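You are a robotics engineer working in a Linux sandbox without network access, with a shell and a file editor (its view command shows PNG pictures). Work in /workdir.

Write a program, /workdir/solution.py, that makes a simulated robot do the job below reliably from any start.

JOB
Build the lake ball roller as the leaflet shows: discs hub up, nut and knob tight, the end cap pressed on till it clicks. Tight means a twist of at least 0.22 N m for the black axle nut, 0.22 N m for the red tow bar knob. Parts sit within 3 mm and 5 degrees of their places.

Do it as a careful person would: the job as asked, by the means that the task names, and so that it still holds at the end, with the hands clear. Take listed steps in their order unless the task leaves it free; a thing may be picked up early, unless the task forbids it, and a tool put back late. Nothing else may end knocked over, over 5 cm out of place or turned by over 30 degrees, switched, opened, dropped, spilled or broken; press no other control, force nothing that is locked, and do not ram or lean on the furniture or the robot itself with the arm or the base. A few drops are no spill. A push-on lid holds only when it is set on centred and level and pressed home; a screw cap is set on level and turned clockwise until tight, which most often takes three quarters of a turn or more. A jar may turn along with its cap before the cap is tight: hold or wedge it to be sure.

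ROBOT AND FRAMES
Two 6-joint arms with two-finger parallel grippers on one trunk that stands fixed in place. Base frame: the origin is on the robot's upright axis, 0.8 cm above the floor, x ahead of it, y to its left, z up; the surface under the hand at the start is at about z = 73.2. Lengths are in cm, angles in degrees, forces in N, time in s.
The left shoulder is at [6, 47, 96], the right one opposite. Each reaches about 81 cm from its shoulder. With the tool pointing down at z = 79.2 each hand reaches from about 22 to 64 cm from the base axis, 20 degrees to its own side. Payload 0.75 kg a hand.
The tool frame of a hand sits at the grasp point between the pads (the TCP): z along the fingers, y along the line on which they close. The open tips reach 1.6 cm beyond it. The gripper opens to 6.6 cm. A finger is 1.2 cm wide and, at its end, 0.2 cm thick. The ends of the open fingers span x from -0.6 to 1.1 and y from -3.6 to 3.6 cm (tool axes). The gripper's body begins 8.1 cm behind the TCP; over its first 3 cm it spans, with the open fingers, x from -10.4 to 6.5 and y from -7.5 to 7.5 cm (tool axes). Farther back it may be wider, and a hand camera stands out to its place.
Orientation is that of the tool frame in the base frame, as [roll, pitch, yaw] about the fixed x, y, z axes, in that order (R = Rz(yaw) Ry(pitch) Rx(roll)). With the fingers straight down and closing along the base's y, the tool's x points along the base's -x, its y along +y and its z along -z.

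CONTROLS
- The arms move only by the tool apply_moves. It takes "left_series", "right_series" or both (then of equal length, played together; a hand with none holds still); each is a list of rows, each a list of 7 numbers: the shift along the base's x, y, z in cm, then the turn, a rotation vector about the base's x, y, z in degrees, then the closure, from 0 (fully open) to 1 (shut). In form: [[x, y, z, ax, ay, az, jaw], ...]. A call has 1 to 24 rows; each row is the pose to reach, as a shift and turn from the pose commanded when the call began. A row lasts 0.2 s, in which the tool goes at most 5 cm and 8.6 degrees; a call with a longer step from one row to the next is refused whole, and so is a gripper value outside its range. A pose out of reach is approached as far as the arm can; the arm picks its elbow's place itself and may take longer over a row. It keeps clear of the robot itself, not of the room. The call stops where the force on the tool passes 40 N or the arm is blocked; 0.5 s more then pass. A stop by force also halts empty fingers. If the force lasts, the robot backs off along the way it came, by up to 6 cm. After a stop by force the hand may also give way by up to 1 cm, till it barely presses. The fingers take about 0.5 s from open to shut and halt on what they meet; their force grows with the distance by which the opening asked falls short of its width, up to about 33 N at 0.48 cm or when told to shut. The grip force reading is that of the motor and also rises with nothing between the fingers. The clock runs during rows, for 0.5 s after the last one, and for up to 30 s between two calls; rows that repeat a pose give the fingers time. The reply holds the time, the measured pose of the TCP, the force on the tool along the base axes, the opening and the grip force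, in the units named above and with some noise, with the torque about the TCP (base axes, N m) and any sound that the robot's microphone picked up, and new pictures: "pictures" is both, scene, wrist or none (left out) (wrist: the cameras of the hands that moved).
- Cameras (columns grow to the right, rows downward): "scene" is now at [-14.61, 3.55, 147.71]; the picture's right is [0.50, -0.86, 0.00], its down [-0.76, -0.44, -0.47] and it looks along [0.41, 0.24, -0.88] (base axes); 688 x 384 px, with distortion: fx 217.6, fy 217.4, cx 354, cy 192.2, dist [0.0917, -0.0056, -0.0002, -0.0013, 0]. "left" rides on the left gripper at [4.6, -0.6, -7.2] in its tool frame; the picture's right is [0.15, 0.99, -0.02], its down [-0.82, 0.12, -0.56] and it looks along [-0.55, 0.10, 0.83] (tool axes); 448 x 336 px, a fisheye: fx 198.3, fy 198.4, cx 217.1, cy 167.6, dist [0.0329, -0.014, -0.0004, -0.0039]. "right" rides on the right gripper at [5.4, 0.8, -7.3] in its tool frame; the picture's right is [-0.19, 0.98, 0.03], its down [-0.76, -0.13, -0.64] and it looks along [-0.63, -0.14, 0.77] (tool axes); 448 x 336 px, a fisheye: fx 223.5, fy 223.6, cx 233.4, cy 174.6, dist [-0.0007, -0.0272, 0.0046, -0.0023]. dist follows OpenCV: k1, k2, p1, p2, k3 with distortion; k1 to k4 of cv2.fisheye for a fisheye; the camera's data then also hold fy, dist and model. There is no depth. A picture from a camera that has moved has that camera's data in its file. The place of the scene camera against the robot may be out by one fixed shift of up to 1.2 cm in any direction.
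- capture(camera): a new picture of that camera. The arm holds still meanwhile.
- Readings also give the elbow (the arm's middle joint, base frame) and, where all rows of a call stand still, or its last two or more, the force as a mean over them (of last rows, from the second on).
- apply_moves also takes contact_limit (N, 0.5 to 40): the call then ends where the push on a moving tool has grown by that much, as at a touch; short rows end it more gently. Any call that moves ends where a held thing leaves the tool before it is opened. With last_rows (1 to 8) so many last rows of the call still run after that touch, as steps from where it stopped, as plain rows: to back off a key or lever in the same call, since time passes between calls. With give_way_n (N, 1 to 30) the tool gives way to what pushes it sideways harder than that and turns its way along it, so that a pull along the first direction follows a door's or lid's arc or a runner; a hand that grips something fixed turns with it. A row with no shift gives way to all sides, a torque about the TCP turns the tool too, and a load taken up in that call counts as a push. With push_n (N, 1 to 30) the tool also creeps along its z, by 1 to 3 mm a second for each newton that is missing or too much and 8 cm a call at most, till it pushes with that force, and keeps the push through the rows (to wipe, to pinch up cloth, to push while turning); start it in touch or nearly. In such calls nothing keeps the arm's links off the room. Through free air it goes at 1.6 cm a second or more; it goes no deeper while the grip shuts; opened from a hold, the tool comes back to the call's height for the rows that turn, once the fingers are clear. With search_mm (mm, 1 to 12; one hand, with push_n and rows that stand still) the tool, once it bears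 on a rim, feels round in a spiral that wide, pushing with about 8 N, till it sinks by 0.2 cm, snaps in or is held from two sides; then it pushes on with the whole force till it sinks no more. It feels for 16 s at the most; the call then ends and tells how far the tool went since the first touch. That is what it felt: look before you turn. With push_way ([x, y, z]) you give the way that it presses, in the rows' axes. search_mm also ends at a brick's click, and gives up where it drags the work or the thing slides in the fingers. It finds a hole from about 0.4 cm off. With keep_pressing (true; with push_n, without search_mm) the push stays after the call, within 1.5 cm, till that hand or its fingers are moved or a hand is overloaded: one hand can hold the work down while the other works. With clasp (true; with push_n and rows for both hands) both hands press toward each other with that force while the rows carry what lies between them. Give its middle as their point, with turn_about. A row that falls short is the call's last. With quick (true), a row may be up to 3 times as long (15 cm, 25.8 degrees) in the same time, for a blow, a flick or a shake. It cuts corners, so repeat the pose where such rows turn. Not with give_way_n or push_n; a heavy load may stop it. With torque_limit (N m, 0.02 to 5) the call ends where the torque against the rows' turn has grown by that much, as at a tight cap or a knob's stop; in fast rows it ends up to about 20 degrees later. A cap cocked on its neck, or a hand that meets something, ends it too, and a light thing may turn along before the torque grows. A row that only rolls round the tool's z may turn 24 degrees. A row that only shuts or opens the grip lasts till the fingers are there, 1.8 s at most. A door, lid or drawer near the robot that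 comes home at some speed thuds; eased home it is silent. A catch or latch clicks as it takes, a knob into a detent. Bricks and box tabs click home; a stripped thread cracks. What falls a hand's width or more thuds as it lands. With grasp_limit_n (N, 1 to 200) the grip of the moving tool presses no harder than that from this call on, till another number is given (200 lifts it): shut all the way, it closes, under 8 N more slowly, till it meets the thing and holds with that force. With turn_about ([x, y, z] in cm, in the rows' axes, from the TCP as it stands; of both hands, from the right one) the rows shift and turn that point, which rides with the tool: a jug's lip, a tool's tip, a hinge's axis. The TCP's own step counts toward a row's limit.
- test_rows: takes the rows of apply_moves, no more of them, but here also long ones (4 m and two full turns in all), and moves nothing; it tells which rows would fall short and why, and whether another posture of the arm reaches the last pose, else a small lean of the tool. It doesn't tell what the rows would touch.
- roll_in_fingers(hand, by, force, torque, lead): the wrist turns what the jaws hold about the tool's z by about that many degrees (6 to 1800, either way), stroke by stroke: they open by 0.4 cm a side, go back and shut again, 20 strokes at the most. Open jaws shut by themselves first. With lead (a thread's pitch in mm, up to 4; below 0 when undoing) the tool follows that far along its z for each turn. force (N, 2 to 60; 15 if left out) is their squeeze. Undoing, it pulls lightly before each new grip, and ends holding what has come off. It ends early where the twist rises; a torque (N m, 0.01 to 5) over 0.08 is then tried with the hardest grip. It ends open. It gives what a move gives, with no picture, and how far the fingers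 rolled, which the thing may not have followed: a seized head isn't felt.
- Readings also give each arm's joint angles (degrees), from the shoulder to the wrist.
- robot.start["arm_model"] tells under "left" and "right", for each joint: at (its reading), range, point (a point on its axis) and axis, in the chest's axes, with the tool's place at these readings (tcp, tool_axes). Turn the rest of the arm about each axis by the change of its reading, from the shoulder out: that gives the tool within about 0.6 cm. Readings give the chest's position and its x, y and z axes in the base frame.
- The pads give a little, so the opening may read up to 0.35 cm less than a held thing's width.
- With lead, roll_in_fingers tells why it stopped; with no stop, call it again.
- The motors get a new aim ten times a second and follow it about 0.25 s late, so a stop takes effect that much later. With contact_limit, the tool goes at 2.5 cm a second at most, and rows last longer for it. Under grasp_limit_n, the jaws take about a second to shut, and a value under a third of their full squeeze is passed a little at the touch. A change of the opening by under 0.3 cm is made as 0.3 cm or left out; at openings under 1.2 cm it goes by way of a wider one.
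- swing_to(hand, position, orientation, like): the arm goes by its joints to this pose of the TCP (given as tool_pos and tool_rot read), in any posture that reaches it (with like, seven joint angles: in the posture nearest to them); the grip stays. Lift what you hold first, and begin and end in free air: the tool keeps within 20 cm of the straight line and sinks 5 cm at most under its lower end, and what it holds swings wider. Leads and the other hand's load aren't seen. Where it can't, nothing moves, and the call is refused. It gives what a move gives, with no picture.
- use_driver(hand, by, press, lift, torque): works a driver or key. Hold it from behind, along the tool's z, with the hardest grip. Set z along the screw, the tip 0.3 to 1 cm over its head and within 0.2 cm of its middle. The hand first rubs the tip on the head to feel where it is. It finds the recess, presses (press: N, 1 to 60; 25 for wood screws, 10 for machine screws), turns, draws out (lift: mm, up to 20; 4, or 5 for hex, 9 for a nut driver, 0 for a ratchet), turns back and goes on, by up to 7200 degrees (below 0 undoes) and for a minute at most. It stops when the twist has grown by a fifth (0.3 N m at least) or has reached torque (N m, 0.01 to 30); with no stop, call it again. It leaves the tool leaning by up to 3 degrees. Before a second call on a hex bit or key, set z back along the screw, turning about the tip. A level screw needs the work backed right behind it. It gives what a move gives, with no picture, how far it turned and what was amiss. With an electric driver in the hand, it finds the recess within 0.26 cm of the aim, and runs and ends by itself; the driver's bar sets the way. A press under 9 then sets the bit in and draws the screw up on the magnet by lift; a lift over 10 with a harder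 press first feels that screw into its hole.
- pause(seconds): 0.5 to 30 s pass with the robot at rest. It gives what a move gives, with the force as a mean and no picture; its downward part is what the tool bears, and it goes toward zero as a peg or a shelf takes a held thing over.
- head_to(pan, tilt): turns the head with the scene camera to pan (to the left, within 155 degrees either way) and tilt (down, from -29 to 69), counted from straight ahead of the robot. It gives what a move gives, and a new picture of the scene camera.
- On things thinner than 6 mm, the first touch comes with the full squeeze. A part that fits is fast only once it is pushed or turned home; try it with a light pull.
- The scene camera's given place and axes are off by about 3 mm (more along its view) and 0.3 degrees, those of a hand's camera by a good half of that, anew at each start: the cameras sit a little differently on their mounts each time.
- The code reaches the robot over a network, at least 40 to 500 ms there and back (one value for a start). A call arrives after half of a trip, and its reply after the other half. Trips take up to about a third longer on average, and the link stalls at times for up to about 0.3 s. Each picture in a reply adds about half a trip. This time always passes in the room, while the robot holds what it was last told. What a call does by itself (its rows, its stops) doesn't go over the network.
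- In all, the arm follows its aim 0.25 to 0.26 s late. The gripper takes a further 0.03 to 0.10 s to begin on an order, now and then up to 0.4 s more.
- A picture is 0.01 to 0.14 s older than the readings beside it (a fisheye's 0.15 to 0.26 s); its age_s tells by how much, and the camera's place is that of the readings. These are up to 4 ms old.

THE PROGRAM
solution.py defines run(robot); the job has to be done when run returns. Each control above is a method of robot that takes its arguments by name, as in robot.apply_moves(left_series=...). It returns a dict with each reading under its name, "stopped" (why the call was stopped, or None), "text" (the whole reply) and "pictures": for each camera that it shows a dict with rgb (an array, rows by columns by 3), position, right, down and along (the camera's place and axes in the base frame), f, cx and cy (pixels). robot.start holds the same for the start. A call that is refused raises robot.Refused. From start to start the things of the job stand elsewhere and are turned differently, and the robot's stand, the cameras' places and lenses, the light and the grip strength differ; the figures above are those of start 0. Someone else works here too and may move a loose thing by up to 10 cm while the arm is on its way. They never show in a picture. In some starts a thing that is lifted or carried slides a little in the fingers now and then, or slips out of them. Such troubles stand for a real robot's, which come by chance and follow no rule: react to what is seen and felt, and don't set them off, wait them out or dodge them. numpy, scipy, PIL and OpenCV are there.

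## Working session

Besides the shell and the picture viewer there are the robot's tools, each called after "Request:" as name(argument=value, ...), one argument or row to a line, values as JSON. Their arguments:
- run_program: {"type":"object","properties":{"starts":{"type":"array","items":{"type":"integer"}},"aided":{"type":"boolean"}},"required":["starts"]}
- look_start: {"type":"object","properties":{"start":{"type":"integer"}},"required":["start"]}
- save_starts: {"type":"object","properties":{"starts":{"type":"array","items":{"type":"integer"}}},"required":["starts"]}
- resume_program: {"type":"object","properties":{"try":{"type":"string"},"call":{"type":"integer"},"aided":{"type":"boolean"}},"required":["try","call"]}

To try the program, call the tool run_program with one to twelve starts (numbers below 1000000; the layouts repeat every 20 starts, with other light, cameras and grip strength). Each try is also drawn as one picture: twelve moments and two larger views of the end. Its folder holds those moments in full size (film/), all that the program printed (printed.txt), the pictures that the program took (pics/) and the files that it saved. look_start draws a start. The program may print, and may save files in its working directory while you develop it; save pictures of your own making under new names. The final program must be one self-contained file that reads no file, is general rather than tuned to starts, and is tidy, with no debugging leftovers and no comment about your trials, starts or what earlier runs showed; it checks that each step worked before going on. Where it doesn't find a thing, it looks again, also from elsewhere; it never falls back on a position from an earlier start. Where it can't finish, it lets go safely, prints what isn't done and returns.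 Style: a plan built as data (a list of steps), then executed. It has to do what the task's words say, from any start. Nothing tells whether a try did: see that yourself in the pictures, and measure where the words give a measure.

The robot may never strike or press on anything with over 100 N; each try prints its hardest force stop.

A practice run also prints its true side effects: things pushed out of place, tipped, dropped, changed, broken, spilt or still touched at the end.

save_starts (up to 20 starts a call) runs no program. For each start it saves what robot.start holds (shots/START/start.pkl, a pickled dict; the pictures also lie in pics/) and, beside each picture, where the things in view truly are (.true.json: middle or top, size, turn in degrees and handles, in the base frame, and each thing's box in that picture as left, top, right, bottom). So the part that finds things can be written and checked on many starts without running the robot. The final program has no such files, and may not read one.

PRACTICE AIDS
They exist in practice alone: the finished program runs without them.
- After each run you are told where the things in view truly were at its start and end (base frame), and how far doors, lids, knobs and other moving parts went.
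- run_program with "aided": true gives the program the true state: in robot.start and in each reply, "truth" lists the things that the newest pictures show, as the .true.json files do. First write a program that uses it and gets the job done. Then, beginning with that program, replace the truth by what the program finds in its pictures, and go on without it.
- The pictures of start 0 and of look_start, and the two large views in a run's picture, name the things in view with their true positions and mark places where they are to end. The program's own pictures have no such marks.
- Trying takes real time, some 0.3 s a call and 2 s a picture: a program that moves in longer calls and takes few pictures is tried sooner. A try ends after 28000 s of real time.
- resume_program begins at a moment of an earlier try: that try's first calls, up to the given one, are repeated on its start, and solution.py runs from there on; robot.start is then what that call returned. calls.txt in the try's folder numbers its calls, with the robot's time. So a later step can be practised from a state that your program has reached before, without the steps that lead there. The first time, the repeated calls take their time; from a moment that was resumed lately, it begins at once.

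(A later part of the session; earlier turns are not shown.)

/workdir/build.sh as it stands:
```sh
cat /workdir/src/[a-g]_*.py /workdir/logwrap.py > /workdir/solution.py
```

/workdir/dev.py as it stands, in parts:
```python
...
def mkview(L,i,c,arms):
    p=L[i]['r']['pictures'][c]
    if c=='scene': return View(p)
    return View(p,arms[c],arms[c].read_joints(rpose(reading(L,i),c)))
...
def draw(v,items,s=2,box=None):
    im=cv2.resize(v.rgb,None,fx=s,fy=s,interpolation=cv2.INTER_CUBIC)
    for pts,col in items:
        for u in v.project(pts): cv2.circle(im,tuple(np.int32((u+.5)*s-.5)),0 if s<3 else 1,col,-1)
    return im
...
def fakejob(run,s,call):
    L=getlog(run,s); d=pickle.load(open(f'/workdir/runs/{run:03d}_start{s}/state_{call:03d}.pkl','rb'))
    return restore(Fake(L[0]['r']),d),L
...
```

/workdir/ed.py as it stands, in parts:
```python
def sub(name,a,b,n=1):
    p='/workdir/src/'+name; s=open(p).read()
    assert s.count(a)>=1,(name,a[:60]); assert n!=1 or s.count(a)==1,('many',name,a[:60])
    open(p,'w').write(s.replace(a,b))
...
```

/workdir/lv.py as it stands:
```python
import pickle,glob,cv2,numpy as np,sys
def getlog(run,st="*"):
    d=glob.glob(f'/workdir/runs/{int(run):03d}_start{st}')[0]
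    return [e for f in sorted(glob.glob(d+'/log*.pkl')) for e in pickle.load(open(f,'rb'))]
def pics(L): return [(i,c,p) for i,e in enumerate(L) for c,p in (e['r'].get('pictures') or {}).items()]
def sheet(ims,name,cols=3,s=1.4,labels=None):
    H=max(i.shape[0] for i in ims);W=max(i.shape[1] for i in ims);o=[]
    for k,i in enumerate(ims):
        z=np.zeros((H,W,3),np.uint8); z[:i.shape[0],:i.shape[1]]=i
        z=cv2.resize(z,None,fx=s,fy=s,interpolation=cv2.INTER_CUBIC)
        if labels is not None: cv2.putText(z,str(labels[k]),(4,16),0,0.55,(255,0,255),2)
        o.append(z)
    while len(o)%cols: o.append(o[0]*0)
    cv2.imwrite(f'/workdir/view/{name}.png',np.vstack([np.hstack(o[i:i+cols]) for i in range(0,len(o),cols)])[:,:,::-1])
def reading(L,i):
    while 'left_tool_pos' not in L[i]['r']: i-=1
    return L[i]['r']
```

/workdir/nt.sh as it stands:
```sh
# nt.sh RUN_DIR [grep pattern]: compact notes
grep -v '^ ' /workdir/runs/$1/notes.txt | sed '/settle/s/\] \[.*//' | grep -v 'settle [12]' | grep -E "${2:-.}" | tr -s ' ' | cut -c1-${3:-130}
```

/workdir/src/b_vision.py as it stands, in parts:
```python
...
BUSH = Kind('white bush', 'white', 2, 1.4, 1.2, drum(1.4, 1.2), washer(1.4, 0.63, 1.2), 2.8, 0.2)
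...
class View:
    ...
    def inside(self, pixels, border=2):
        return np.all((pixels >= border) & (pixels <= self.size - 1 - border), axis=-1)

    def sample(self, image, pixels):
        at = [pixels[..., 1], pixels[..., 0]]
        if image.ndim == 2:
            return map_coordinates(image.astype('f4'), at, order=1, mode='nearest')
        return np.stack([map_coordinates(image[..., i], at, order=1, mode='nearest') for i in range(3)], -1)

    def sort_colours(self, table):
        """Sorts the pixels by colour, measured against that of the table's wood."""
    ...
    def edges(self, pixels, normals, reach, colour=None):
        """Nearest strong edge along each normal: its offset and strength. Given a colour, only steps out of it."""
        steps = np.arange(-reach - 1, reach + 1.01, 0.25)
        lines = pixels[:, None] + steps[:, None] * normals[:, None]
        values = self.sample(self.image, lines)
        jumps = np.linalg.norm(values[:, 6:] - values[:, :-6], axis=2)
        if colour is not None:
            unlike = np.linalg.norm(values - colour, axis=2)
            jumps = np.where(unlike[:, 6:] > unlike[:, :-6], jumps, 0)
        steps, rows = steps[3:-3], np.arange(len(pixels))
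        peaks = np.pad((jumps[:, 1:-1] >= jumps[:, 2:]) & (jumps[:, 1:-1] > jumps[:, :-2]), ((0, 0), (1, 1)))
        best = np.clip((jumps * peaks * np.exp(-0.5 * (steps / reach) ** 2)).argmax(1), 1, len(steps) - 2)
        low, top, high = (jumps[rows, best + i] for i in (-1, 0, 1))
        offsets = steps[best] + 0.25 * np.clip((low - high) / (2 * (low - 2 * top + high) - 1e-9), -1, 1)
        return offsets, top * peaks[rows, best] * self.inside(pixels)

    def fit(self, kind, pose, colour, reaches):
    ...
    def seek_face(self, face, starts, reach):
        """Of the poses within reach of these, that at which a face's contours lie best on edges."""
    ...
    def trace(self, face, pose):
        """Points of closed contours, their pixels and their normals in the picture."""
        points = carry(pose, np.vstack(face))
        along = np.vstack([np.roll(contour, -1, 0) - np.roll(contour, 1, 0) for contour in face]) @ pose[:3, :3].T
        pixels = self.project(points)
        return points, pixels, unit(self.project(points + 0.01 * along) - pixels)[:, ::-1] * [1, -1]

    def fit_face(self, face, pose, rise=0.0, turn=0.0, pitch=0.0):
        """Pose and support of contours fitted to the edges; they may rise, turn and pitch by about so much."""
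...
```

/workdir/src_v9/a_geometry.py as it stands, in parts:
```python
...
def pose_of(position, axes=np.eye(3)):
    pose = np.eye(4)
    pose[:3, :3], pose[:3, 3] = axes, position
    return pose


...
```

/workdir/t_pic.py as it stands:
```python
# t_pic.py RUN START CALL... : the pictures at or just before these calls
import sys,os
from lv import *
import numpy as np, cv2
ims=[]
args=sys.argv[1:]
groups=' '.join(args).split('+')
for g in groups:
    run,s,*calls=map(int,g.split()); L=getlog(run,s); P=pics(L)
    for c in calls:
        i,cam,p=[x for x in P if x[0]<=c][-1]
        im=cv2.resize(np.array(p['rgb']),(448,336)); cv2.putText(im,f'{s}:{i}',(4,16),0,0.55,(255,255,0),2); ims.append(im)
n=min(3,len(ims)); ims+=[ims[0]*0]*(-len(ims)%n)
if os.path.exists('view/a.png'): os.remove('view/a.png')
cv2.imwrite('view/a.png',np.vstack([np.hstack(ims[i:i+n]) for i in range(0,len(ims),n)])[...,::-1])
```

Request:
run_program(
  starts=[148,149,150,151,152,153,154,155,156,157,158,159],
  aided=false,
)

```text
start 148: the program ran to its end; ended at 2139 s after 683 calls; force stops 1, the hardest at 50 N; side effects: none; picture: runs/050_start148/film.png
truly, at the start (base frame, cm): white bush middle [33.8, 3.3, 73.9], turned -75.0 degrees; orange disc middle [41.1, 61.4, 74.1], turned -37.0 degrees; black spacer middle [45.8, -10.9, 74.6], turned 14.0 degrees; green disc middle [54.9, 27.2, 74.1], turned -152.0 degrees; black spacer middle [35.9, 12.5, 74.6], turned 136.0 degrees; green disc middle [56.3, -8.7, 74.1], turned -172.0 degrees; black spacer middle [24.7, -10.8, 74.6], turned 90.0 degrees; green disc middle [25.1, 54.5, 74.1], turned 6.0 degrees; black spacer middle [37.7, -0.8, 74.6], turned -160.0 degrees; orange disc middle [27.4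, 42.2, 74.1], turned -71.0 degrees; white bush middle [52.1, -23.1, 73.9], turned -146.0 degrees; grey sleeve middle [42.2, -16.1, 79.1], turned 128.0 degrees; yellow rope bobbin middle [47.4, -24.6, 74.5], turned -149.0 degrees; grey sleeve middle [41.0, -19.8, 79.1], turned 2.0 degrees; side bar middle [27.3, 20.8, 75.3], turned 145.0 degrees; black axle nut middle [36.1, 22.2, 74.3], turned -89.0 degrees
truly, at the end (base frame, cm): orange disc middle [43.2, 24.7, 93.4], turned -133.0 degrees; green disc middle [43.1, 24.7, 84.7], turned -135.0 degrees; green disc middle [43.2, 24.8, 89.1], turned 82.0 degrees; green disc middle [43.2, 24.8, 80.4], turned -126.0 degrees; black spacer middle [43.2, 24.8, 82.6], turned -136.0 degrees; orange disc middle [43.2, 24.7, 76.1], turned 174.0 degrees; grey sleeve middle [43.5, 15.5, 78.9], turned -121.0 degrees; yellow rope bobbin middle [43.6, 15.5, 84.8], turned 28.0 degrees; grey sleeve middle [43.6, 15.7, 90.8], turned 120.0 degrees; side bar middle [43.4, 20.1, 96.2], turned -87.0 degrees; black axle nut middle [43.2, 24.8, 97.6], turned -128.0 degrees; red tow bar knob middle [43.6, 15.6, 97.6], turned 150.0 degrees; blue end cap middle [43.2, 24.8, 99.7], turned -63.0 degrees
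The roller is built.

start 149: the program ran to its end; ended at 1717 s after 594 calls; force stops 0; side effects: none; picture: runs/050_start149/film.png
truly, at the start (base frame, cm): white bush middle [55.5, 19.1, 74.0], turned -59.0 degrees; orange disc middle [50.1, 67.3, 74.2], turned 94.0 degrees; black spacer middle [25.8, 9.0, 74.7], turned -96.0 degrees; green disc middle [62.1, 28.4, 74.2], turned -79.0 degrees; black spacer middle [30.0, -19.8, 74.7], turned 153.0 degrees; green disc middle [55.6, 5.9, 74.2], turned 58.0 degrees; black spacer middle [24.3, -16.9, 74.7], turned 54.0 degrees; green disc middle [47.5, 52.9, 74.2], turned 166.0 degrees; black spacer middle [60.2, -18.4, 74.7], turned 84.0 degrees; orange disc middle [34.4, 52.7, 74.2], turned -78.0 degrees; white bush middle [39.5, 34.4, 74.0], turned 74.0 degrees; grey sleeve middle [32.4, -4.4, 79.2], turned -64.0 degrees; yellow rope bobbin middle [38.2, 12.0, 74.6], turned -152.0 degrees; grey sleeve middle [30.7, -10.5, 79.2], turned 66.0 degrees; side bar middle [28.5, 34.9, 75.4], turned -87.0 degrees; black axle nut middle [30.3, 17.2, 74.4], turned 20.0 degrees
truly, at the end (base frame, cm): orange disc middle [46.4, 30.5, 93.5], turned 28.0 degrees; green disc middle [46.4, 30.5, 89.2], turned 5.0 degrees; green disc middle [46.3, 30.5, 84.9], turned 69.0 degrees; green disc middle [46.4, 30.4, 80.5], turned 67.0 degrees; orange disc middle [46.3, 30.5, 76.2], turned -164.0 degrees; grey sleeve middle [46.1, 21.2, 79.0], turned 106.0 degrees; yellow rope bobbin middle [46.0, 21.2, 85.0], turned -159.0 degrees; grey sleeve middle [46.0, 21.2, 91.0], turned -138.0 degrees; side bar middle [46.3, 25.8, 96.3], turned 88.0 degrees; black axle nut middle [46.4, 30.4, 97.7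], turned -61.0 degrees; red tow bar knob middle [46.1, 21.2, 97.7], turned 97.0 degrees; blue end cap middle [46.4, 30.4, 99.8], turned -9.0 degrees
The roller is built.

start 150: the program ran to its end; ended at 2088 s after 709 calls; force stops 0; side effects: none; picture: runs/050_start150/film.png
truly, at the start (base frame, cm): white bush middle [23.9, -4.8, 74.6], turned -1.0 degrees; orange disc middle [48.8, -4.9, 74.8], turned 110.0 degrees; black spacer middle [31.8, 18.4, 75.3], turned 40.0 degrees; green disc middle [56.1, 14.4, 74.8], turned 91.0 degrees; black spacer middle [54.7, -22.3, 75.3], turned 147.0 degrees; green disc middle [42.9, 37.3, 74.8], turned 13.0 degrees; black spacer middle [40.3, -1.8, 75.3], turned 172.0 degrees; green disc middle [30.7, 65.9, 74.8], turned 131.0 degrees; black spacer middle [66.5, -15.8, 75.3], turned 77.0 degrees; orange disc middle [24.1, 30.6, 74.8], turned -170.0 degrees; white bush middle [30.6, -0.8, 74.6], turned 20.0 degrees; grey sleeve middle [42.2, -20.4, 79.8], turned -144.0 degrees; yellow rope bobbin middle [24.6, -25.3, 75.2], turned 8.0 degrees; grey sleeve middle [44.1, -23.0, 79.8], turned -23.0 degrees; side bar middle [25.1, 12.3, 76.0], turned -93.0 degrees; black axle nut middle [50.5, -15.2, 75.0], turned -120.0 degrees
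truly, at the end (base frame, cm): orange disc middle [42.3, 18.3, 94.2], turned 128.0 degrees; green disc middle [42.3, 18.3, 85.5], turned -158.0 degrees; green disc middle [42.2, 18.3, 81.2], turned -41.0 degrees; black spacer middle [42.2, 18.3, 83.3], turned 148.0 degrees; green disc middle [42.3, 18.3, 89.8], turned 18.0 degrees; orange disc middle [42.3, 18.3, 76.8], turned -6.0 degrees; grey sleeve middle [43.0, 9.2, 91.6], turned -18.0 degrees; yellow rope bobbin middle [43.1, 9.1, 85.6], turned 137.0 degrees; grey sleeve middle [43.1, 9.2, 79.6], turned 103.0 degrees; side bar middle [42.7, 13.7, 96.9], turned -85.0 degrees; black axle nut middle [42.2, 18.3, 98.3], turned -19.0 degrees; red tow bar knob middle [43.1, 9.1, 98.3], turned 131.0 degrees; blue end cap middle [42.2, 18.3, 100.4], turned 88.0 degrees
The roller is built.

start 151: the program ran to its end; ended at 1983 s after 601 calls; force stops 0; side effects: none; picture: runs/050_start151/film.png
truly, at the start (base frame, cm): white bush middle [39.2, -16.4, 74.3], turned -103.0 degrees; orange disc middle [58.3, 73.5, 74.5], turned -82.0 degrees; black spacer middle [44.3, -8.8, 75.0], turned 81.0 degrees; green disc middle [30.3, 43.5, 74.5], turned -105.0 degrees; black spacer middle [56.8, 3.8, 75.0], turned 155.0 degrees; green disc middle [61.5, 25.4, 74.5], turned -96.0 degrees; black spacer middle [36.8, 9.1, 75.0], turned -121.0 degrees; green disc middle [53.8, 47.4, 74.5], turned -121.0 degrees; black spacer middle [38.7, 19.4, 75.0], turned 26.0 degrees; orange disc middle [37.2, 60.9, 74.5], turned -66.0 degrees; white bush middle [37.0, 33.7, 74.3], turned -94.0 degrees; grey sleeve middle [34.6, -3.9, 79.5], turned 77.0 degrees; yellow rope bobbin middle [51.3,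 -22.2, 74.9], turned 166.0 degrees; grey sleeve middle [36.3, -9.2, 79.5], turned -131.0 degrees; side bar middle [31.2, 21.1, 75.7], turned 53.0 degrees; black axle nut middle [24.9, 25.6, 74.7], turned 145.0 degrees
truly, at the end (base frame, cm): orange disc middle [47.0, 30.2, 93.8], turned -54.0 degrees; green disc middle [47.1, 30.1, 80.8], turned 76.0 degrees; green disc middle [47.0, 30.1, 89.5], turned 4.0 degrees; black spacer middle [47.1, 30.2, 83.0], turned 175.0 degrees; green disc middle [47.1, 30.1, 85.2], turned -54.0 degrees; orange disc middle [47.0, 30.1, 76.5], turned -151.0 degrees; grey sleeve middle [46.9, 20.9, 79.3], turned -132.0 degrees; yellow rope bobbin middle [47.0, 21.0, 85.3], turned 82.0 degrees; grey sleeve middle [46.9, 20.9, 91.3], turned -53.0 degrees; side bar middle [47.0, 25.5, 96.6], turned -90.0 degrees; black axle nut middle [47.0, 30.1, 98.0], turned -1.0 degrees; red tow bar knob middle [47.0, 20.9, 98.0], turned -139.0 degrees; blue end cap middle [47.0, 30.1, 100.1], turned -36.0 degrees
thread white bush (axle): the white bush is out of reach
The roller is built.

start 152: the program ran to its end; ended at 1884 s after 627 calls; force stops 0; side effects: none; picture: runs/050_start152/film.png
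truly, at the start (base frame, cm): white bush middle [42.1, -5.4, 73.7], turned 145.0 degrees; orange disc middle [28.8, 41.3, 73.9], turned 123.0 degrees; black spacer middle [30.6, 4.1, 74.4], turned 109.0 degrees; green disc middle [55.5, 9.8, 73.9], turned -118.0 degrees; black spacer middle [48.8, -20.0, 74.4], turned 144.0 degrees; green disc middle [39.9, 59.6, 73.9], turned -136.0 degrees; black spacer middle [52.1, -9.5, 74.4], turned 116.0 degrees; green disc middle [25.5, 55.3, 73.9], turned -60.0 degrees; black spacer middle [28.2, -18.5, 74.4], turned 166.0 degrees; orange disc middle [52.7, 44.1, 73.9], turned -154.0 degrees; white bush middle [26.5, -4.4, 73.7], turned 73.0 degrees; grey sleeve middle [33.8, -7.0, 78.9], turned -169.0 degrees; yellow rope bobbin middle [38.0, 18.9, 74.3], turned -175.0 degrees; grey sleeve middle [36.8, -10.9, 78.9], turned 4.0 degrees; side bar middle [31.4, 15.4, 75.1], turned 89.0 degrees; black axle nut middle [36.7, -19.8, 74.1], turned -170.0 degrees
truly, at the end (base frame, cm): orange disc middle [44.1, 24.0, 75.9], turned 19.0 degrees; green disc middle [44.0, 24.0, 88.9], turned -139.0 degrees; green disc middle [44.1, 24.0, 80.3], turned 144.0 degrees; green disc middle [44.0, 24.0, 84.6], turned 171.0 degrees; orange disc middle [44.1, 23.9, 93.3], turned -85.0 degrees; grey sleeve middle [44.9, 14.8, 78.7], turned -36.0 degrees; yellow rope bobbin middle [44.9, 14.8, 84.7], turned -142.0 degrees; grey sleeve middle [45.0, 14.8, 90.7], turned 30.0 degrees; side bar middle [44.6, 19.3, 96.0], turned -85.0 degrees; black axle nut middle [44.0, 24.0, 97.4], turned 110.0 degrees; red tow bar knob middle [44.9, 14.8, 97.4], turned -154.0 degrees; blue end cap middle [44.0, 24.0, 99.5], turned 130.0 degrees
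The roller is built.

start 153: the program ran to its end; ended at 1873 s after 620 calls; force stops 0; side effects: none; picture: runs/050_start153/film.png
truly, at the start (base frame, cm): white bush middle [54.1, -2.3, 75.0], turned 59.0 degrees; orange disc middle [27.8, 53.3, 75.3], turned 51.0 degrees; black spacer middle [62.3, -1.8, 75.7], turned 21.0 degrees; green disc middle [26.8, 74.5, 75.3], turned -42.0 degrees; black spacer middle [53.0, -17.3, 75.7], turned -81.0 degrees; green disc middle [42.3, 52.5, 75.3], turned -86.0 degrees; black spacer middle [35.7, 1.6, 75.7], turned 115.0 degrees; green disc middle [43.1, 72.7, 75.3], turned 23.0 degrees; black spacer middle [27.5, -2.6, 75.7], turned 4.0 degrees; orange disc middle [53.5, 7.2, 75.3], turned -123.0 degrees; white bush middle [48.7, -0.9, 75.0], turned 14.0 degrees; grey sleeve middle [42.3, -8.8, 80.2], turned 130.0 degrees; yellow rope bobbin middle [29.1, 13.1, 75.6], turned 115.0 degrees; grey sleeve middle [44.9, -14.3, 80.2], turned 175.0 degrees; side bar middle [30.7, 28.3, 76.4], turned 89.0 degrees; black axle nut middle [36.1, 23.4, 75.5], turned 28.0 degrees
truly, at the end (base frame, cm): orange disc middle [43.7, 34.6, 77.2], turned -64.0 degrees; green disc middle [43.7, 34.4, 85.9], turned 177.0 degrees; green disc middle [43.7, 34.5, 90.2], turned 49.0 degrees; green disc middle [43.7, 34.5, 81.6], turned -81.0 degrees; orange disc middle [43.8, 34.5, 94.6], turned -106.0 degrees; grey sleeve middle [44.0, 25.3, 80.0], turned -135.0 degrees; yellow rope bobbin middle [44.1, 25.3, 86.0], turned 83.0 degrees; grey sleeve middle [44.0, 25.3, 92.0], turned -104.0 degrees; side bar middle [43.9, 29.8, 97.3], turned -88.0 degrees; black axle nut middle [43.7, 34.5, 98.8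], turned 2.0 degrees; red tow bar knob middle [44.1, 25.3, 98.8], turned 163.0 degrees; blue end cap middle [43.7, 34.5, 100.8], turned -136.0 degrees
The roller is built.

start 154: the program ran to its end; ended at 1822 s after 594 calls; force stops 0; side effects: none; picture: runs/050_start154/film.png
truly, at the start (base frame, cm): white bush middle [39.3, 10.7, 75.6], turned -109.0 degrees; orange disc middle [35.9, 68.7, 75.8], turned -85.0 degrees; black spacer middle [51.7, 28.3, 76.3], turned -90.0 degrees; green disc middle [29.6, 50.5, 75.8], turned 75.0 degrees; black spacer middle [32.4, -0.8, 76.3], turned 160.0 degrees; green disc middle [46.5, 48.5, 75.8], turned 141.0 degrees; black spacer middle [28.3, -21.3, 76.3], turned -25.0 degrees; green disc middle [50.3, 62.8, 75.8], turned -162.0 degrees; black spacer middle [25.7, 0.3, 76.3], turned -54.0 degrees; orange disc middle [54.7, -0.3, 75.8], turned -78.0 degrees; white bush middle [25.7, 6.9, 75.6], turned -10.0 degrees; grey sleeve middle [43.2, -9.2, 80.8], turned -6.0 degrees; yellow rope bobbin middle [35.6, 19.3, 76.2], turned 94.0 degrees; grey sleeve middle [44.5, -15.0, 80.8], turned -29.0 degrees; side bar middle [27.7, 32.1, 77.0], turned -85.0 degrees; black axle nut middle [52.9, 15.8, 76.0], turned -155.0 degrees
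truly, at the end (base frame, cm): white bush middle [45.0, 31.8, 96.6], turned -104.0 degrees; orange disc middle [45.0, 31.8, 77.8], turned 153.0 degrees; black spacer middle [45.0, 31.8, 80.0], turned 41.0 degrees; green disc middle [45.0, 31.8, 82.1], turned -29.0 degrees; green disc middle [45.0, 31.9, 90.8], turned -77.0 degrees; green disc middle [45.0, 31.8, 86.5], turned 100.0 degrees; orange disc middle [45.0, 31.9, 95.1], turned -12.0 degrees; grey sleeve middle [44.8, 22.7, 80.6], turned 88.0 degrees; yellow rope bobbin middle [44.8, 22.6, 86.6], turned 85.0 degrees; grey sleeve middle [44.7, 22.6, 92.6], turned 65.0 degrees; side bar middle [44.9, 27.1, 97.9], turned 89.0 degrees; black axle nut middle [45.0, 31.8, 99.3], turned 179.0 degrees; red tow bar knob middle [44.8, 22.6, 99.3], turned 41.0 degrees; blue end cap middle [45.0, 31.8, 101.4], turned -110.0 degrees
thread orange disc (axle): the orange disc slipped out of the fingers
The roller is built.

start 155: the program ran to its end; ended at 1716 s after 549 calls; force stops 0; side effects: none; picture: runs/050_start155/film.png
truly, at the start (base frame, cm): white bush middle [41.3, 28.0, 74.8], turned 10.0 degrees; orange disc middle [31.4, 59.6, 75.0], turned 14.0 degrees; black spacer middle [33.3, 2.4, 75.5], turned 166.0 degrees; green disc middle [47.6, 77.1, 75.0], turned -94.0 degrees; black spacer middle [40.6, 16.0, 75.5], turned -24.0 degrees; green disc middle [64.8, 40.0, 75.0], turned -11.0 degrees; black spacer middle [63.1, 19.0, 75.5], turned -79.0 degrees; green disc middle [33.6, 72.6, 75.0], turned 139.0 degrees; black spacer middle [36.6, -5.7, 75.5], turned -88.0 degrees; orange disc middle [58.9, 58.3, 75.0], turned 107.0 degrees; white bush middle [55.1,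 19.8, 74.8], turned 73.0 degrees; grey sleeve middle [50.3, 3.7, 80.0], turned 25.0 degrees; yellow rope bobbin middle [56.0, -10.5, 75.4], turned 64.0 degrees; grey sleeve middle [53.2, 0.7, 80.0], turned -109.0 degrees; side bar middle [36.1, 41.9, 76.2], turned 137.0 degrees; black axle nut middle [41.3, -10.3, 75.2], turned -88.0 degrees
truly, at the end (base frame, cm): orange disc middle [50.3, 43.9, 94.3], turned 157.0 degrees; green disc middle [50.3, 43.9, 90.0], turned -154.0 degrees; green disc middle [50.3, 43.9, 85.7], turned -166.0 degrees; green disc middle [50.4, 43.9, 81.3], turned 60.0 degrees; orange disc middle [50.3, 44.0, 77.0], turned -172.0 degrees; grey sleeve middle [51.4, 34.8, 79.8], turned 103.0 degrees; yellow rope bobbin middle [51.3, 34.8, 85.8], turned -91.0 degrees; grey sleeve middle [51.3, 34.8, 91.8], turned -21.0 degrees; side bar middle [50.9, 39.4, 97.1], turned 97.0 degrees; black axle nut middle [50.3, 43.9, 98.5], turned -42.0 degrees; red tow bar knob middle [51.3, 34.8, 98.5], turned -131.0 degrees; blue end cap middle [50.3, 43.9, 100.6], turned -152.0 degrees
The roller is built.

start 156: the program ran to its end; ended at 1697 s after 592 calls; force stops 0; side effects: none; picture: runs/050_start156/film.png
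truly, at the start (base frame, cm): white bush middle [32.4, -19.5, 74.9], turned -37.0 degrees; orange disc middle [58.3, 72.8, 75.2], turned -110.0 degrees; black spacer middle [59.2, 29.0, 75.7], turned 4.0 degrees; green disc middle [51.7, 54.2, 75.2], turned -120.0 degrees; black spacer middle [30.0, -8.0, 75.7], turned -98.0 degrees; green disc middle [62.1, 16.7, 75.2], turned 0.0 degrees; black spacer middle [40.2, 3.9, 75.7], turned 154.0 degrees; green disc middle [42.7, 76.2, 75.2], turned 33.0 degrees; black spacer middle [39.9, 12.5, 75.7], turned 142.0 degrees; orange disc middle [38.6, 53.2, 75.2], turned 166.0 degrees; white bush middle [46.4, 1.3, 74.9], turned 112.0 degrees; grey sleeve middle [55.3, -7.0, 80.1], turned -37.0 degrees; yellow rope bobbin middle [43.1, 18.4, 75.5], turned -57.0 degrees; grey sleeve middle [56.9, -12.8, 80.1], turned 136.0 degrees; side bar middle [41.3, 34.4, 76.3], turned 75.0 degrees; black axle nut middle [28.5, 13.1, 75.4], turned -96.0 degrees
truly, at the end (base frame, cm): orange disc middle [51.6, 35.8, 94.5], turned -169.0 degrees; green disc middle [51.7, 35.8, 90.2], turned 110.0 degrees; green disc middle [51.6, 35.7, 81.5], turned 1.0 degrees; black spacer middle [51.6, 35.8, 83.7], turned -118.0 degrees; green disc middle [51.6, 35.7, 85.8], turned -49.0 degrees; black spacer middle [51.6, 35.7, 79.3], turned 102.0 degrees; orange disc middle [51.6, 35.7, 77.2], turned -36.0 degrees; grey sleeve middle [50.9, 26.6, 79.9], turned 51.0 degrees; yellow rope bobbin middle [50.8, 26.5, 85.9], turned -59.0 degrees; grey sleeve middle [50.8, 26.5, 91.9], turned 6.0 degrees; side bar middle [51.2, 31.1, 97.2], turned -95.0 degrees; black axle nut middle [51.6, 35.7, 98.7], turned 64.0 degrees; red tow bar knob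 middle [50.8, 26.6, 98.7], turned 50.0 degrees; blue end cap middle [51.6, 35.7, 100.8], turned -21.0 degrees
The roller is built.

start 157: the program ran to its end; ended at 2014 s after 635 calls; force stops 0; side effects: none; picture: runs/050_start157/film.png
truly, at the start (base frame, cm): white bush middle [24.9, -14.9, 74.6], turned -129.0 degrees; orange disc middle [55.9, 68.8, 74.8], turned 125.0 degrees; black spacer middle [60.0, 6.5, 75.3], turned -31.0 degrees; green disc middle [36.6, 58.2, 74.8], turned -129.0 degrees; black spacer middle [27.9, 25.2, 75.3], turned -167.0 degrees; green disc middle [55.3, 47.8, 74.8], turned -9.0 degrees; black spacer middle [27.1, 7.5, 75.3], turned 142.0 degrees; green disc middle [32.6, 76.7, 74.8], turned -59.0 degrees; black spacer middle [48.5, 35.2, 75.3], turned -172.0 degrees; orange disc middle [65.8, 25.3, 74.8], turned -33.0 degrees; white bush middle [43.3, 21.7, 74.6], turned -65.0 degrees; grey sleeve middle [37.6, 4.4, 79.8], turned 134.0 degrees; yellow rope bobbin middle [58.1, 33.8, 75.2], turned 156.0 degrees; grey sleeve middle [34.1, -1.8, 79.8], turned 47.0 degrees; side bar middle [24.8, 38.4, 76.0], turned -99.0 degrees; black axle nut middle [34.8, -10.6, 75.0], turned -163.0 degrees
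truly, at the end (base frame, cm): orange disc middle [44.6, 44.0, 76.8], turned 14.0 degrees; green disc middle [44.5, 44.0, 81.2], turned 17.0 degrees; green disc middle [44.5, 44.0, 89.8], turned 53.0 degrees; green disc middle [44.5, 44.1, 85.5], turned 157.0 degrees; orange disc middle [44.6, 44.0, 94.2], turned -75.0 degrees; grey sleeve middle [44.2, 34.9, 79.6], turned -56.0 degrees; yellow rope bobbin middle [44.3, 34.8, 85.6], turned 166.0 degrees; grey sleeve middle [44.4, 34.8, 91.6], turned -143.0 degrees; side bar middle [44.4, 39.4, 96.9], turned -92.0 degrees; black axle nut middle [44.5, 44.1, 98.3], turned -41.0 degrees; red tow bar knob middle [44.3, 34.9, 98.3], turned 169.0 degrees; blue end cap middle [44.5, 44.1, 100.4], turned 17.0 degrees; bar rest middle [24.9, 38.3, 74.8], turned -102.0 degrees
The roller is built.

start 158: the program ran to its end; ended at 1953 s after 668 calls; force stops 0; side effects: none; picture: runs/050_start158/film.png
truly, at the start (base frame, cm): white bush middle [35.6, -13.4, 74.2], turned -101.0 degrees; orange disc middle [35.3, 46.5, 74.4], turned 112.0 degrees; black spacer middle [57.4, 37.9, 74.9], turned -99.0 degrees; green disc middle [47.2, 71.4, 74.4], turned 167.0 degrees; black spacer middle [29.2, 24.9, 74.9], turned -22.0 degrees; green disc middle [63.6, 8.6, 74.4], turned -144.0 degrees; black spacer middle [40.5, -4.5, 74.9], turned -74.0 degrees; green disc middle [33.6, 67.0, 74.4], turned 14.0 degrees; black spacer middle [52.7, -20.0, 74.9], turned -60.0 degrees; orange disc middle [54.0, 52.5, 74.4], turned 63.0 degrees; white bush middle [40.4, 19.8, 74.2], turned -144.0 degrees; grey sleeve middle [57.6, -7.7, 79.4], turned -110.0 degrees; yellow rope bobbin middle [43.7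, 5.3, 74.8], turned -61.0 degrees; grey sleeve middle [56.0, -12.4, 79.4], turned 63.0 degrees; side bar middle [34.3, 30.6, 75.6], turned -76.0 degrees; black axle nut middle [33.8, 11.2, 74.6], turned 28.0 degrees
truly, at the end (base frame, cm): orange disc middle [51.5, 33.7, 93.7], turned -69.0 degrees; black spacer middle [51.4, 33.8, 78.6], turned 123.0 degrees; green disc middle [51.5, 33.8, 85.1], turned 92.0 degrees; green disc middle [51.4, 33.7, 89.4], turned -114.0 degrees; green disc middle [51.5, 33.8, 80.7], turned -99.0 degrees; orange disc middle [51.5, 33.8, 76.4], turned -35.0 degrees; grey sleeve middle [51.7, 24.6, 91.2], turned 99.0 degrees; yellow rope bobbin middle [51.6, 24.5, 85.2], turned -8.0 degrees; grey sleeve middle [51.6, 24.6, 79.2], turned -97.0 degrees; side bar middle [51.5, 29.2, 96.5], turned 92.0 degrees; black axle nut middle [51.4, 33.8, 97.9], turned -60.0 degrees; red tow bar knob middle [51.7, 24.6, 97.9], turned -144.0 degrees; blue end cap middle [51.4, 33.8, 100.0], turned -102.0 degrees
The roller is built.

start 159: the program ran to its end; ended at 2299 s after 772 calls; force stops 0; side effects: none; picture: runs/050_start159/film.png
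truly, at the start (base frame, cm): white bush middle [60.9, -31.5, 74.2], turned 51.0 degrees; orange disc middle [37.0, 33.6, 74.4], turned -156.0 degrees; black spacer middle [45.7, -25.5, 74.9], turned 132.0 degrees; green disc middle [56.2, 61.3, 74.4], turned -62.0 degrees; black spacer middle [35.9, 0.0, 74.9], turned -146.0 degrees; green disc middle [52.5, 41.4, 74.4], turned 16.0 degrees; black spacer middle [66.3, 11.1, 74.9], turned -179.0 degrees; green disc middle [37.1, 64.7, 74.4], turned 7.0 degrees; black spacer middle [46.0, 2.1, 74.9], turned -158.0 degrees; orange disc middle [62.6, 26.1, 74.4], turned -146.0 degrees; white bush middle [38.6, -9.1, 74.2], turned 109.0 degrees; grey sleeve middle [63.4, -19.2, 79.4], turned -153.0 degrees; yellow rope bobbin middle [46.5, -16.3, 74.8], turned -138.0 degrees; grey sleeve middle [64.8, -22.1, 79.4], turned 119.0 degrees; side bar middle [35.6, 18.9, 75.6], turned 107.0 degrees; black axle nut middle [47.7, -4.8, 74.6], turned -102.0 degrees
truly, at the end (base frame, cm): orange disc middle [54.6, 22.7, 93.7], turned 8.0 degrees; black spacer middle [54.7, 22.7, 91.6], turned -67.0 degrees; green disc middle [54.7, 22.7, 85.1], turned -141.0 degrees; black spacer middle [54.6, 22.7, 87.2], turned -12.0 degrees; green disc middle [54.6, 22.7, 80.7], turned -44.0 degrees; green disc middle [54.6, 22.7, 89.4], turned -109.0 degrees; black spacer middle [54.6, 22.7, 82.9], turned -156.0 degrees; orange disc middle [54.6, 22.7, 76.4], turned 11.0 degrees; grey sleeve middle [55.2, 13.5, 91.2], turned 12.0 degrees; yellow rope bobbin middle [55.1, 13.5, 85.2], turned -62.0 degrees; grey sleeve middle [55.2, 13.5, 79.2], turned -97.0 degrees; side bar middle [54.9, 18.1, 96.5], turned -86.0 degrees; black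 axle nut middle [54.6, 22.6, 97.9], turned -74.0 degrees; red tow bar knob middle [55.2, 13.5, 97.9], turned -142.0 degrees; blue end cap middle [54.6, 22.6, 100.0], turned -110.0 degrees
screw on black axle nut (axle): the black axle nut jams
The roller is built.
```

```bash
cd /workdir && grep -n -B6 -A6 STOP runs/050_start148/notes.txt | grep -v turn | cut -c1-220 | head -50; echo; grep -B12 -A4 TROUBLE runs/050_start151/notes.txt | cut -c1-150; echo; grep -B22 -A6 TROUBLE runs/050_start159/notes.txt | cut -c1-150
```

```text
333-382 ===== bridge side bar (axle)
334-385 tip [-0.14  0.14  0.  ] 0.84
335-385 tip [-0.06  0.06  0.  ] 0.63
336-385 pick left side bar [47.02 45.41] [58.18 28.13 35.    1.85  0.    0.    0.  ]
337-388 inspect side bar [46.94 45.44 73.22] 0.99
338-389 down [-0.14  0.05  0.19]
339:390 STOP stopped in row 1 (left hand): the force on the tool passed its limit at 50 N (the readings are from after the stop); the commanded pose is now the measured one
340-391 grip 4.64
341-393 inspect side bar [46.9  45.73 73.22] 1.00
342-393 pick left side bar [46.98 45.43] [195.44  28.11  35.     1.84   0.     0.     0.  ]
343-394 inspect side bar [46.91 45.74 73.23] 1.00
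344-395 down [ 0.07 -0.12  0.25]
345-396 grip 3.94
--
451:630 STOP stopped in row 4 (left hand): the torque grew by the amount asked; the commanded pose is now the measured one
456-638 shows red tow bar knob 0.89 1.00
457-638 ===== press on blue end cap (axle)

201 shows orange disc 1.00 1.00
201 ===== thread white bush (axle)
203 pick right white bush [ 39.39 -16.06] [170.14 192.    35.     2.29   0.     0.     0.  ]
205 inspect white bush [ 39.32 -16.01  73.47] 0.44
207 pick right white bush [ 39.33 -16.06] [208.05 162.    28.     1.15   0.     0.     0.  ]
209 inspect white bush [ 39.34 -16.06  73.47] 0.45
211 pick right white bush [ 39.3  -16.06] [219.62 132.    40.     0.98   0.     0.     0.  ]
213 inspect white bush [ 39.31 -16.17  73.42] 0.29
215 pick right white bush [ 39.29 -16.16] [237.2  426.     0.     1.42   0.     0.     0.  ]
217 inspect white bush [ 39.32 -16.16  73.5 ] 0.39
219 pick right white bush [ 39.35 -16.14] [236.89 360.   -30.     1.81   0.     0.     0.  ]
221 inspect white bush [ 39.45 -16.2   73.58] 0.56
223 TROUBLE the white bush is out of reach
226 tip [-0.02 -0.14  0.  ] 0.79
233 pick right white bush [ 39.29 -16.15] [241.77 252.     0.     1.29   0.     0.     0.  ]
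235 inspect white bush [ 39.25 -16.15  73.48] 0.65
236 down [0.17 0.1  0.1 ]

409 inspect side bar [55.03 18.22 96.06] 0.82
409 ===== screw on black axle nut (axle)
410 tip [ 0.1 -0.1  0. ] 0.61
410 pick left black axle nut [47.94 -4.58] [ 38.01 318.87  35.     4.76   0.     0.    -0.  ]
412 inspect black axle nut [47.93 -4.59 73.55] 0.98
413 down [-0.07 -0.09 -0.1 ]
414 grip 2.97
414 inspect black axle nut [47.82 -4.69 73.5 ] 0.90
415 approach [32.68  0.    0.   24.05 34.99]
416 regard [-0.    0.    0.03] 0.87 0.00
418 settle 0 [ 0.11 -0.05 -0.13] [-0.05  0.5  -0.65  0.24  0.48 -0.38]
419 settle 1 [-0.05  0.05  0.01] [-0.09 -0.03 -0.07  0.35  0.21 -0.45]
420 settle 2 [-0.09  0.01  0.09] [ 0.08 -0.12 -0.03 -0.02  0.28 -0.19]
421 settle 3 [-0.01  0.01 -0.02] [-0.08  0.15 -0.34  0.4   0.42 -0.42]
422 held [0.41 0.01 0.54] 0.00 [ 4.2 -5.2 13.6]
422 past 26.60 0 0.54
423 regard [-0.02  0.01 -0.  ] 0.74 0.00
424 settle 0 [-0.01  0.02 -0.08] [-0.12  0.06 -0.05  0.38  0.06 -0.54]
425 held [-0.01  0.02  0.01] 0.00 [ 0.5 -1.4  4. ]
425 past 26.60 1 0.01
426 held [0.13 0.08 1.35] 0.00 [-5.8  0.6 17.9]
427 held [0.13 0.04 1.18] 0.00 [-10.    2.1  20.5]
427 TROUBLE the black axle nut jams
430 regard [0.   0.03 0.08] 0.64 0.00
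431 put [34.5  32.   73.54] [34.43 32.08 73.59] [ 28.59 122.23   3.56]
435 tip [-0.22 -0.02  0.  ] 0.49
435 pick left black axle nut [34.43 32.08] [ 14.11 121.93  35.     3.67   0.     0.    -0.  ]
437 inspect black axle nut [34.53 31.88 73.56] 0.98
438 down [-0.    0.08  0.12]
```

```bash
cd /workdir && OMP_NUM_THREADS=1 python3 t_pic.py 50 151 205 209 213 + 50 148 388 390 396 + 50 159 410 423 435; grep -E "tip|=====" runs/050_start159/notes.txt | awk '$1>380' | cut -c1-100; sh nt.sh 050_start159 "" 150 | awk '$1>=438 && $1<=470' | grep -v turn
```

```text
386 tip [-0.02  0.02  0.  ] 0.76
387 ===== bridge side bar (axle)
390 tip [0.08 0.14 0.  ] 0.78
390 tip [0.02 0.08 0.  ] 0.57
409 ===== screw on black axle nut (axle)
410 tip [ 0.1 -0.1  0. ] 0.61
435 tip [-0.22 -0.02  0.  ] 0.49
538 ===== screw on red tow bar knob (tow bar)
539 tip [ 0.  -0.1  0. ] 0.61
734 ===== press on blue end cap (axle)
769 ===== stand clear
772 ===== end
438 down [-0. 0.08 0.12]
439 grip 2.97
439 inspect black axle nut [34.7 31.92 73.55] 0.83
440 approach [27.49 0. 0. 24.05 35.04]
442 regard [ 0.01 -0.06 0.08] 0.87 0.00
444 settle 0 [ 0.09 -0.09 -0.02
447 settle 3 [0.05 0.06 0.05
448 held [-0.01 0.12 0.03] -0.00 [ 0.6 -0.5 4.1]
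448 past 26.60 0 0.03
449 held [0.01 0.11 0.34] -0.00 [-3.7 -0.1 14.4]
451 inspect black axle nut [54.72 22.76 97.59] 0.92
452 shows black axle nut 0.82 1.00
452 stroke [113.92 -36. 220. 100. ]
```

View /workdir/view/a.png

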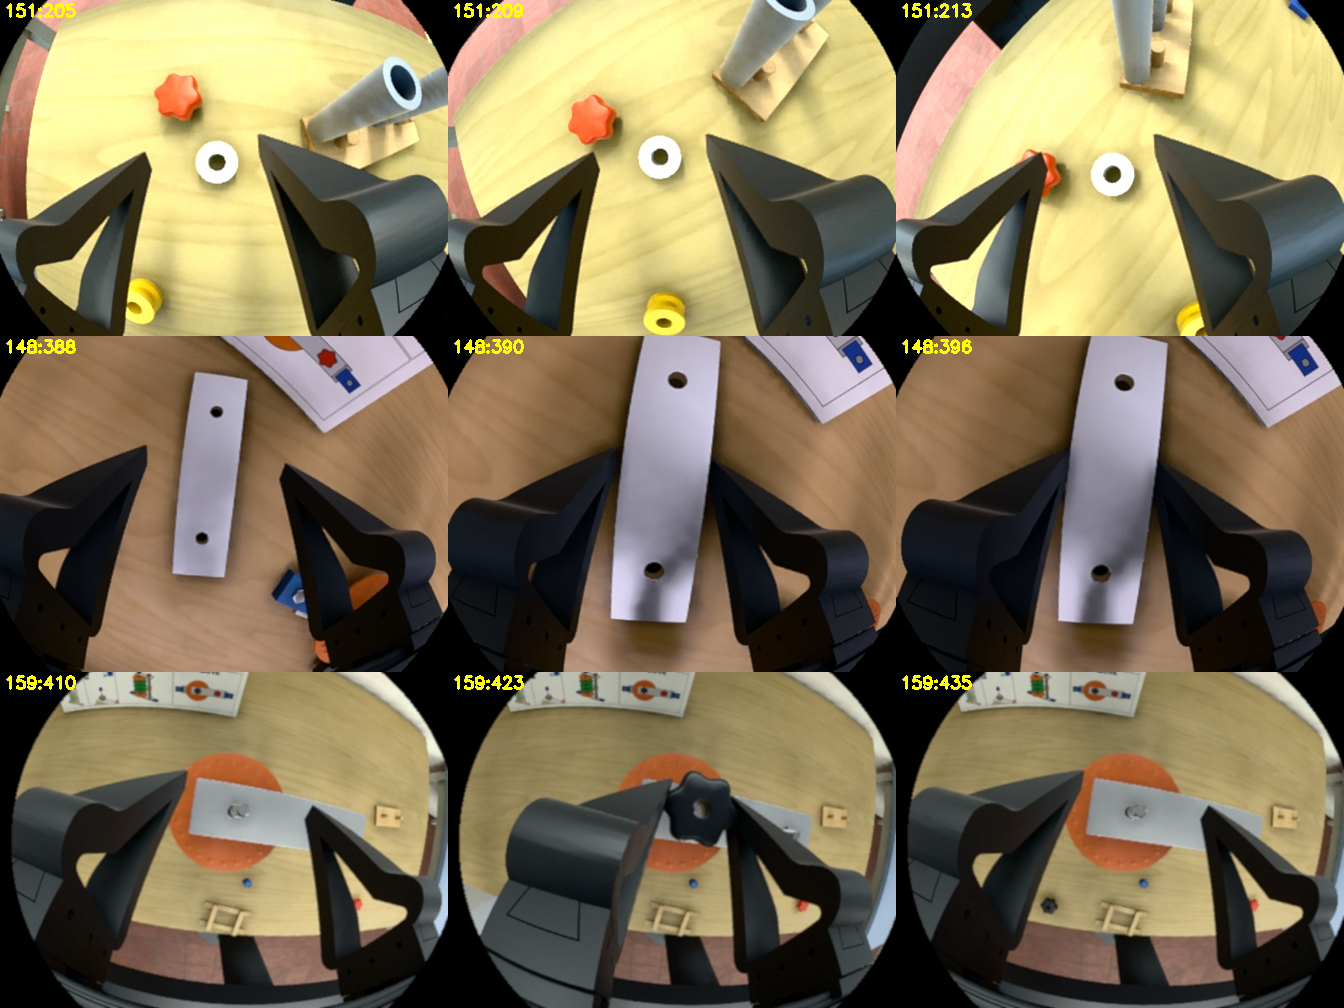

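```bash
cd /workdir && cat > tmp_a.py <<'E'
from dev import *
job,L=fakejob(50,151,201)
ims=[]
for call,h in ((205,'right'),(209,'right'),(213,'right'),(237,'right')):
    i=[i for i,c,p in pics(L) if i>=call and c==h][0]
    v=mkview(L,i,h,{h:getattr(job,h).arm}); v.sort_colours(job.map.table)
    p=v.seek_face(BUSH.face,[pose_of([39.3,-16.1,job.map.table])],1.3); p,s=v.fit_face(BUSH.face,p,.1)
    pts,px,n=v.trace(BUSH.face,p); o,st=v.edges(px,n,3)
    print(i,s,p[2,3]-job.map.table,o[:48].mean(),o[48:].mean()); print(v.sample(v.image,px[0]+np.arange(-4,5)[:,None]*n[0]).T)
    im=draw(v,[(pts,(255,0,0))],5); u=(px.mean(0)*5).astype(int); ims.append(im[u[1]-200:u[1]+200,u[0]-200:u[0]+200])
cv2.imwrite('view/bloom.png',np.hstack(ims)[...,::-1])
E
OMP_NUM_THREADS=1 python3 tmp_a.py; grep -h "inspect" runs/0{33,34,39,48,50}_start*/notes.txt | awk '{k=$3" "$4; s=$NF; n[k]++; if(s<0.58)l[k]++; else if (s<0.7) m[k]++} END{for(k in n) print k,n[k],l[k]+0,m[k]+0}'; grep -c "" /dev/null; grep "inspect white" runs/0{33,34,39,48,50}_start*/notes.txt | awk '$NF<0.7' | cut -c6-90
```

```text
205 0.6125 0.06093486166817286 -0.8331005674554035 0.9485304534318857
[[159.67 154.39 157.88 194.36 235.93 251.99 253.39 254.04 254.72]
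 [149.62 144.66 149.27 188.59 233.91 251.89 253.88 254.4  254.82]
 [ 89.27  87.41 100.12 154.36 218.   246.63 252.53 254.18 254.86]]
209 0.5 0.06477872146929542 -0.819992629820869 1.0101499818511002
[[158.95 153.88 154.61 178.66 226.73 253.32 254.97 254.91 254.71]
 [149.91 145.1  146.87 172.98 223.86 252.89 254.97 255.   254.87]
 [ 90.46  88.89  97.74 136.97 205.07 247.66 254.08 254.81 254.52]]
213 0.475 0.060918274690067165 -0.9307024774740663 0.8654113164066075
[[129.13 123.77 136.12 187.88 242.27 253.56 254.83 254.57 254.24]
 [120.99 116.42 130.64 184.8  241.55 253.48 254.8  254.38 254.15]
 [ 64.52  64.42  87.52 156.33 231.14 250.33 254.33 254.74 254.81]]
237 0.9625 0.07712168609140235 -0.20133011430395223 -0.12207295112966676
[[ 24.64  22.23  23.09  35.6   68.06  98.08 114.96 122.03 125.96]
 [ 23.14  21.41  23.26  37.01  71.48 103.88 122.22 130.21 135.08]
 [  9.82   9.17  12.43  27.4   61.26  92.2  109.42 117.14 121.97]]
yellow bobbin 139 1 0
red tow 229 2 5
white bush 282 9 1
orange disc 262 5 0
side bar 203 10 6
green disc 458 26 8
blue end 158 1 7
grey sleeve 318 6 0
black spacer 624 8 0
black axle 264 1 38
0
033_start125/notes.txt:55 inspect white bush [38.49 20.55 73.4 ] 0.36
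039_start142/notes.txt:43 inspect white bush [44.87  0.2  74.  ] 0.16
048_start1025/notes.txt:49 inspect white bush [37.6  20.7  73.41] 0.15
050_start151/notes.txt:205 inspect white bush [ 39.32 -16.01  73.47] 0.44
050_start151/notes.txt:209 inspect white bush [ 39.34 -16.06  73.47] 0.45
050_start151/notes.txt:213 inspect white bush [ 39.31 -16.17  73.42] 0.29
050_start151/notes.txt:217 inspect white bush [ 39.32 -16.16  73.5 ] 0.39
050_start151/notes.txt:221 inspect white bush [ 39.45 -16.2   73.58] 0.56
050_start151/notes.txt:235 inspect white bush [ 39.25 -16.15  73.48] 0.65
050_start157/notes.txt:37 inspect white bush [42.92 21.31 73.99] 0.09
```

View /workdir/view/bloom.png

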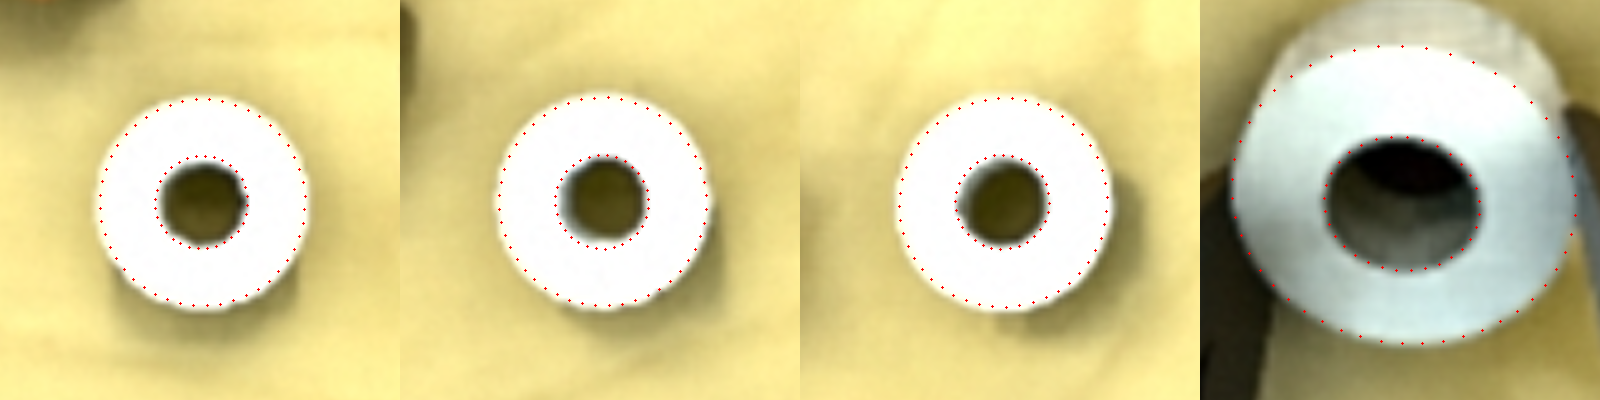

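```bash
cd /workdir && grep -n "glare" src/b_vision.py; cat > tmp_b.py <<'E'
from ed import sub
sub('b_vision.py','''        return offsets, top * peaks[rows, best] * self.inside(pixels)
''','''        for side in (-1, 1):    # what is overexposed glares beyond its edge
            offsets += 0.7 * side * (values[rows, np.clip(best + 3 + 8 * side, 0, len(steps) + 5)].min(1) > 245)
        return offsets, top * peaks[rows, best] * self.inside(pixels)
''')
E
grep -q glares src/b_vision.py || python3 tmp_b.py; OMP_NUM_THREADS=1 python3 tmp_a.py | grep -v '\['; OMP_NUM_THREADS=1 timeout 550 python3 t_surv.py | tail -25
```

```text
205 0.9125 0.02904487909758302 -0.29110553320689786 0.22755185571149927
209 0.925 0.029969488920002618 -0.2275381623813398 0.2917270563892089
213 0.975 0.05072382533441555 -0.2770417044645001 0.15946940370195084
237 0.9625 0.05236492136656068 -0.14788409330988847 -0.22461617428798492
orange disc mean 5.7 [(1001, 3.4), (135, 3.6), (151, 3.7), (116, 3.9), (156, 4.0)]
green disc mean 5.6 [(135, 2.7), (133, 3.4), (124, 3.9), (140, 4.0), (1077, 4.0)]
white bush mean 7.2 [(139, 4.6), (159, 4.8), (125, 5.0), (1019, 5.1), (119, 5.5)]
black spacer mean 5.6 [(126, 3.6), (1094, 3.6), (143, 3.7), (149, 4.2), (144, 4.3)]
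yellow bobbin mean 6.8 [(150, 1.6), (130, 2.0), (1090, 2.7), (143, 3.9), (131, 4.7)]
grey sleeve mean 3.5 [(150, 0.3), (1001, 1.2), (145, 1.6), (1090, 1.9), (112, 1.9)]
side bar mean 6.9 [(150, 3.9), (1077, 4.4), (1001, 4.8), (127, 5.1), (117, 5.2)]
black axle nut mean 7.0 [(151, 4.2), (112, 4.2), (125, 4.5), (113, 4.8), (1025, 4.9)]
red tow bar knob mean 8.0 [(1090, 2.5), (151, 4.8), (142, 5.5), (130, 5.5), (1001, 5.6)]
blue end cap mean 4.9 [(148, 2.3), (156, 2.8), (1077, 2.8), (1064, 2.8), (128, 3.1)]
clamp mean 5.2 [(1077, 3.5), (140, 3.9), (1024, 3.9), (157, 4.0), (1064, 4.2)]
[(118, [('grey sleeve', 1.0, 60, 31)])]
```

```bash
cd /workdir && sh build.sh
df -h /workdir | tail -1; du -sh runs
```

```text
/dev/vda        252G   16G   66G  20% /
14G	runs
```

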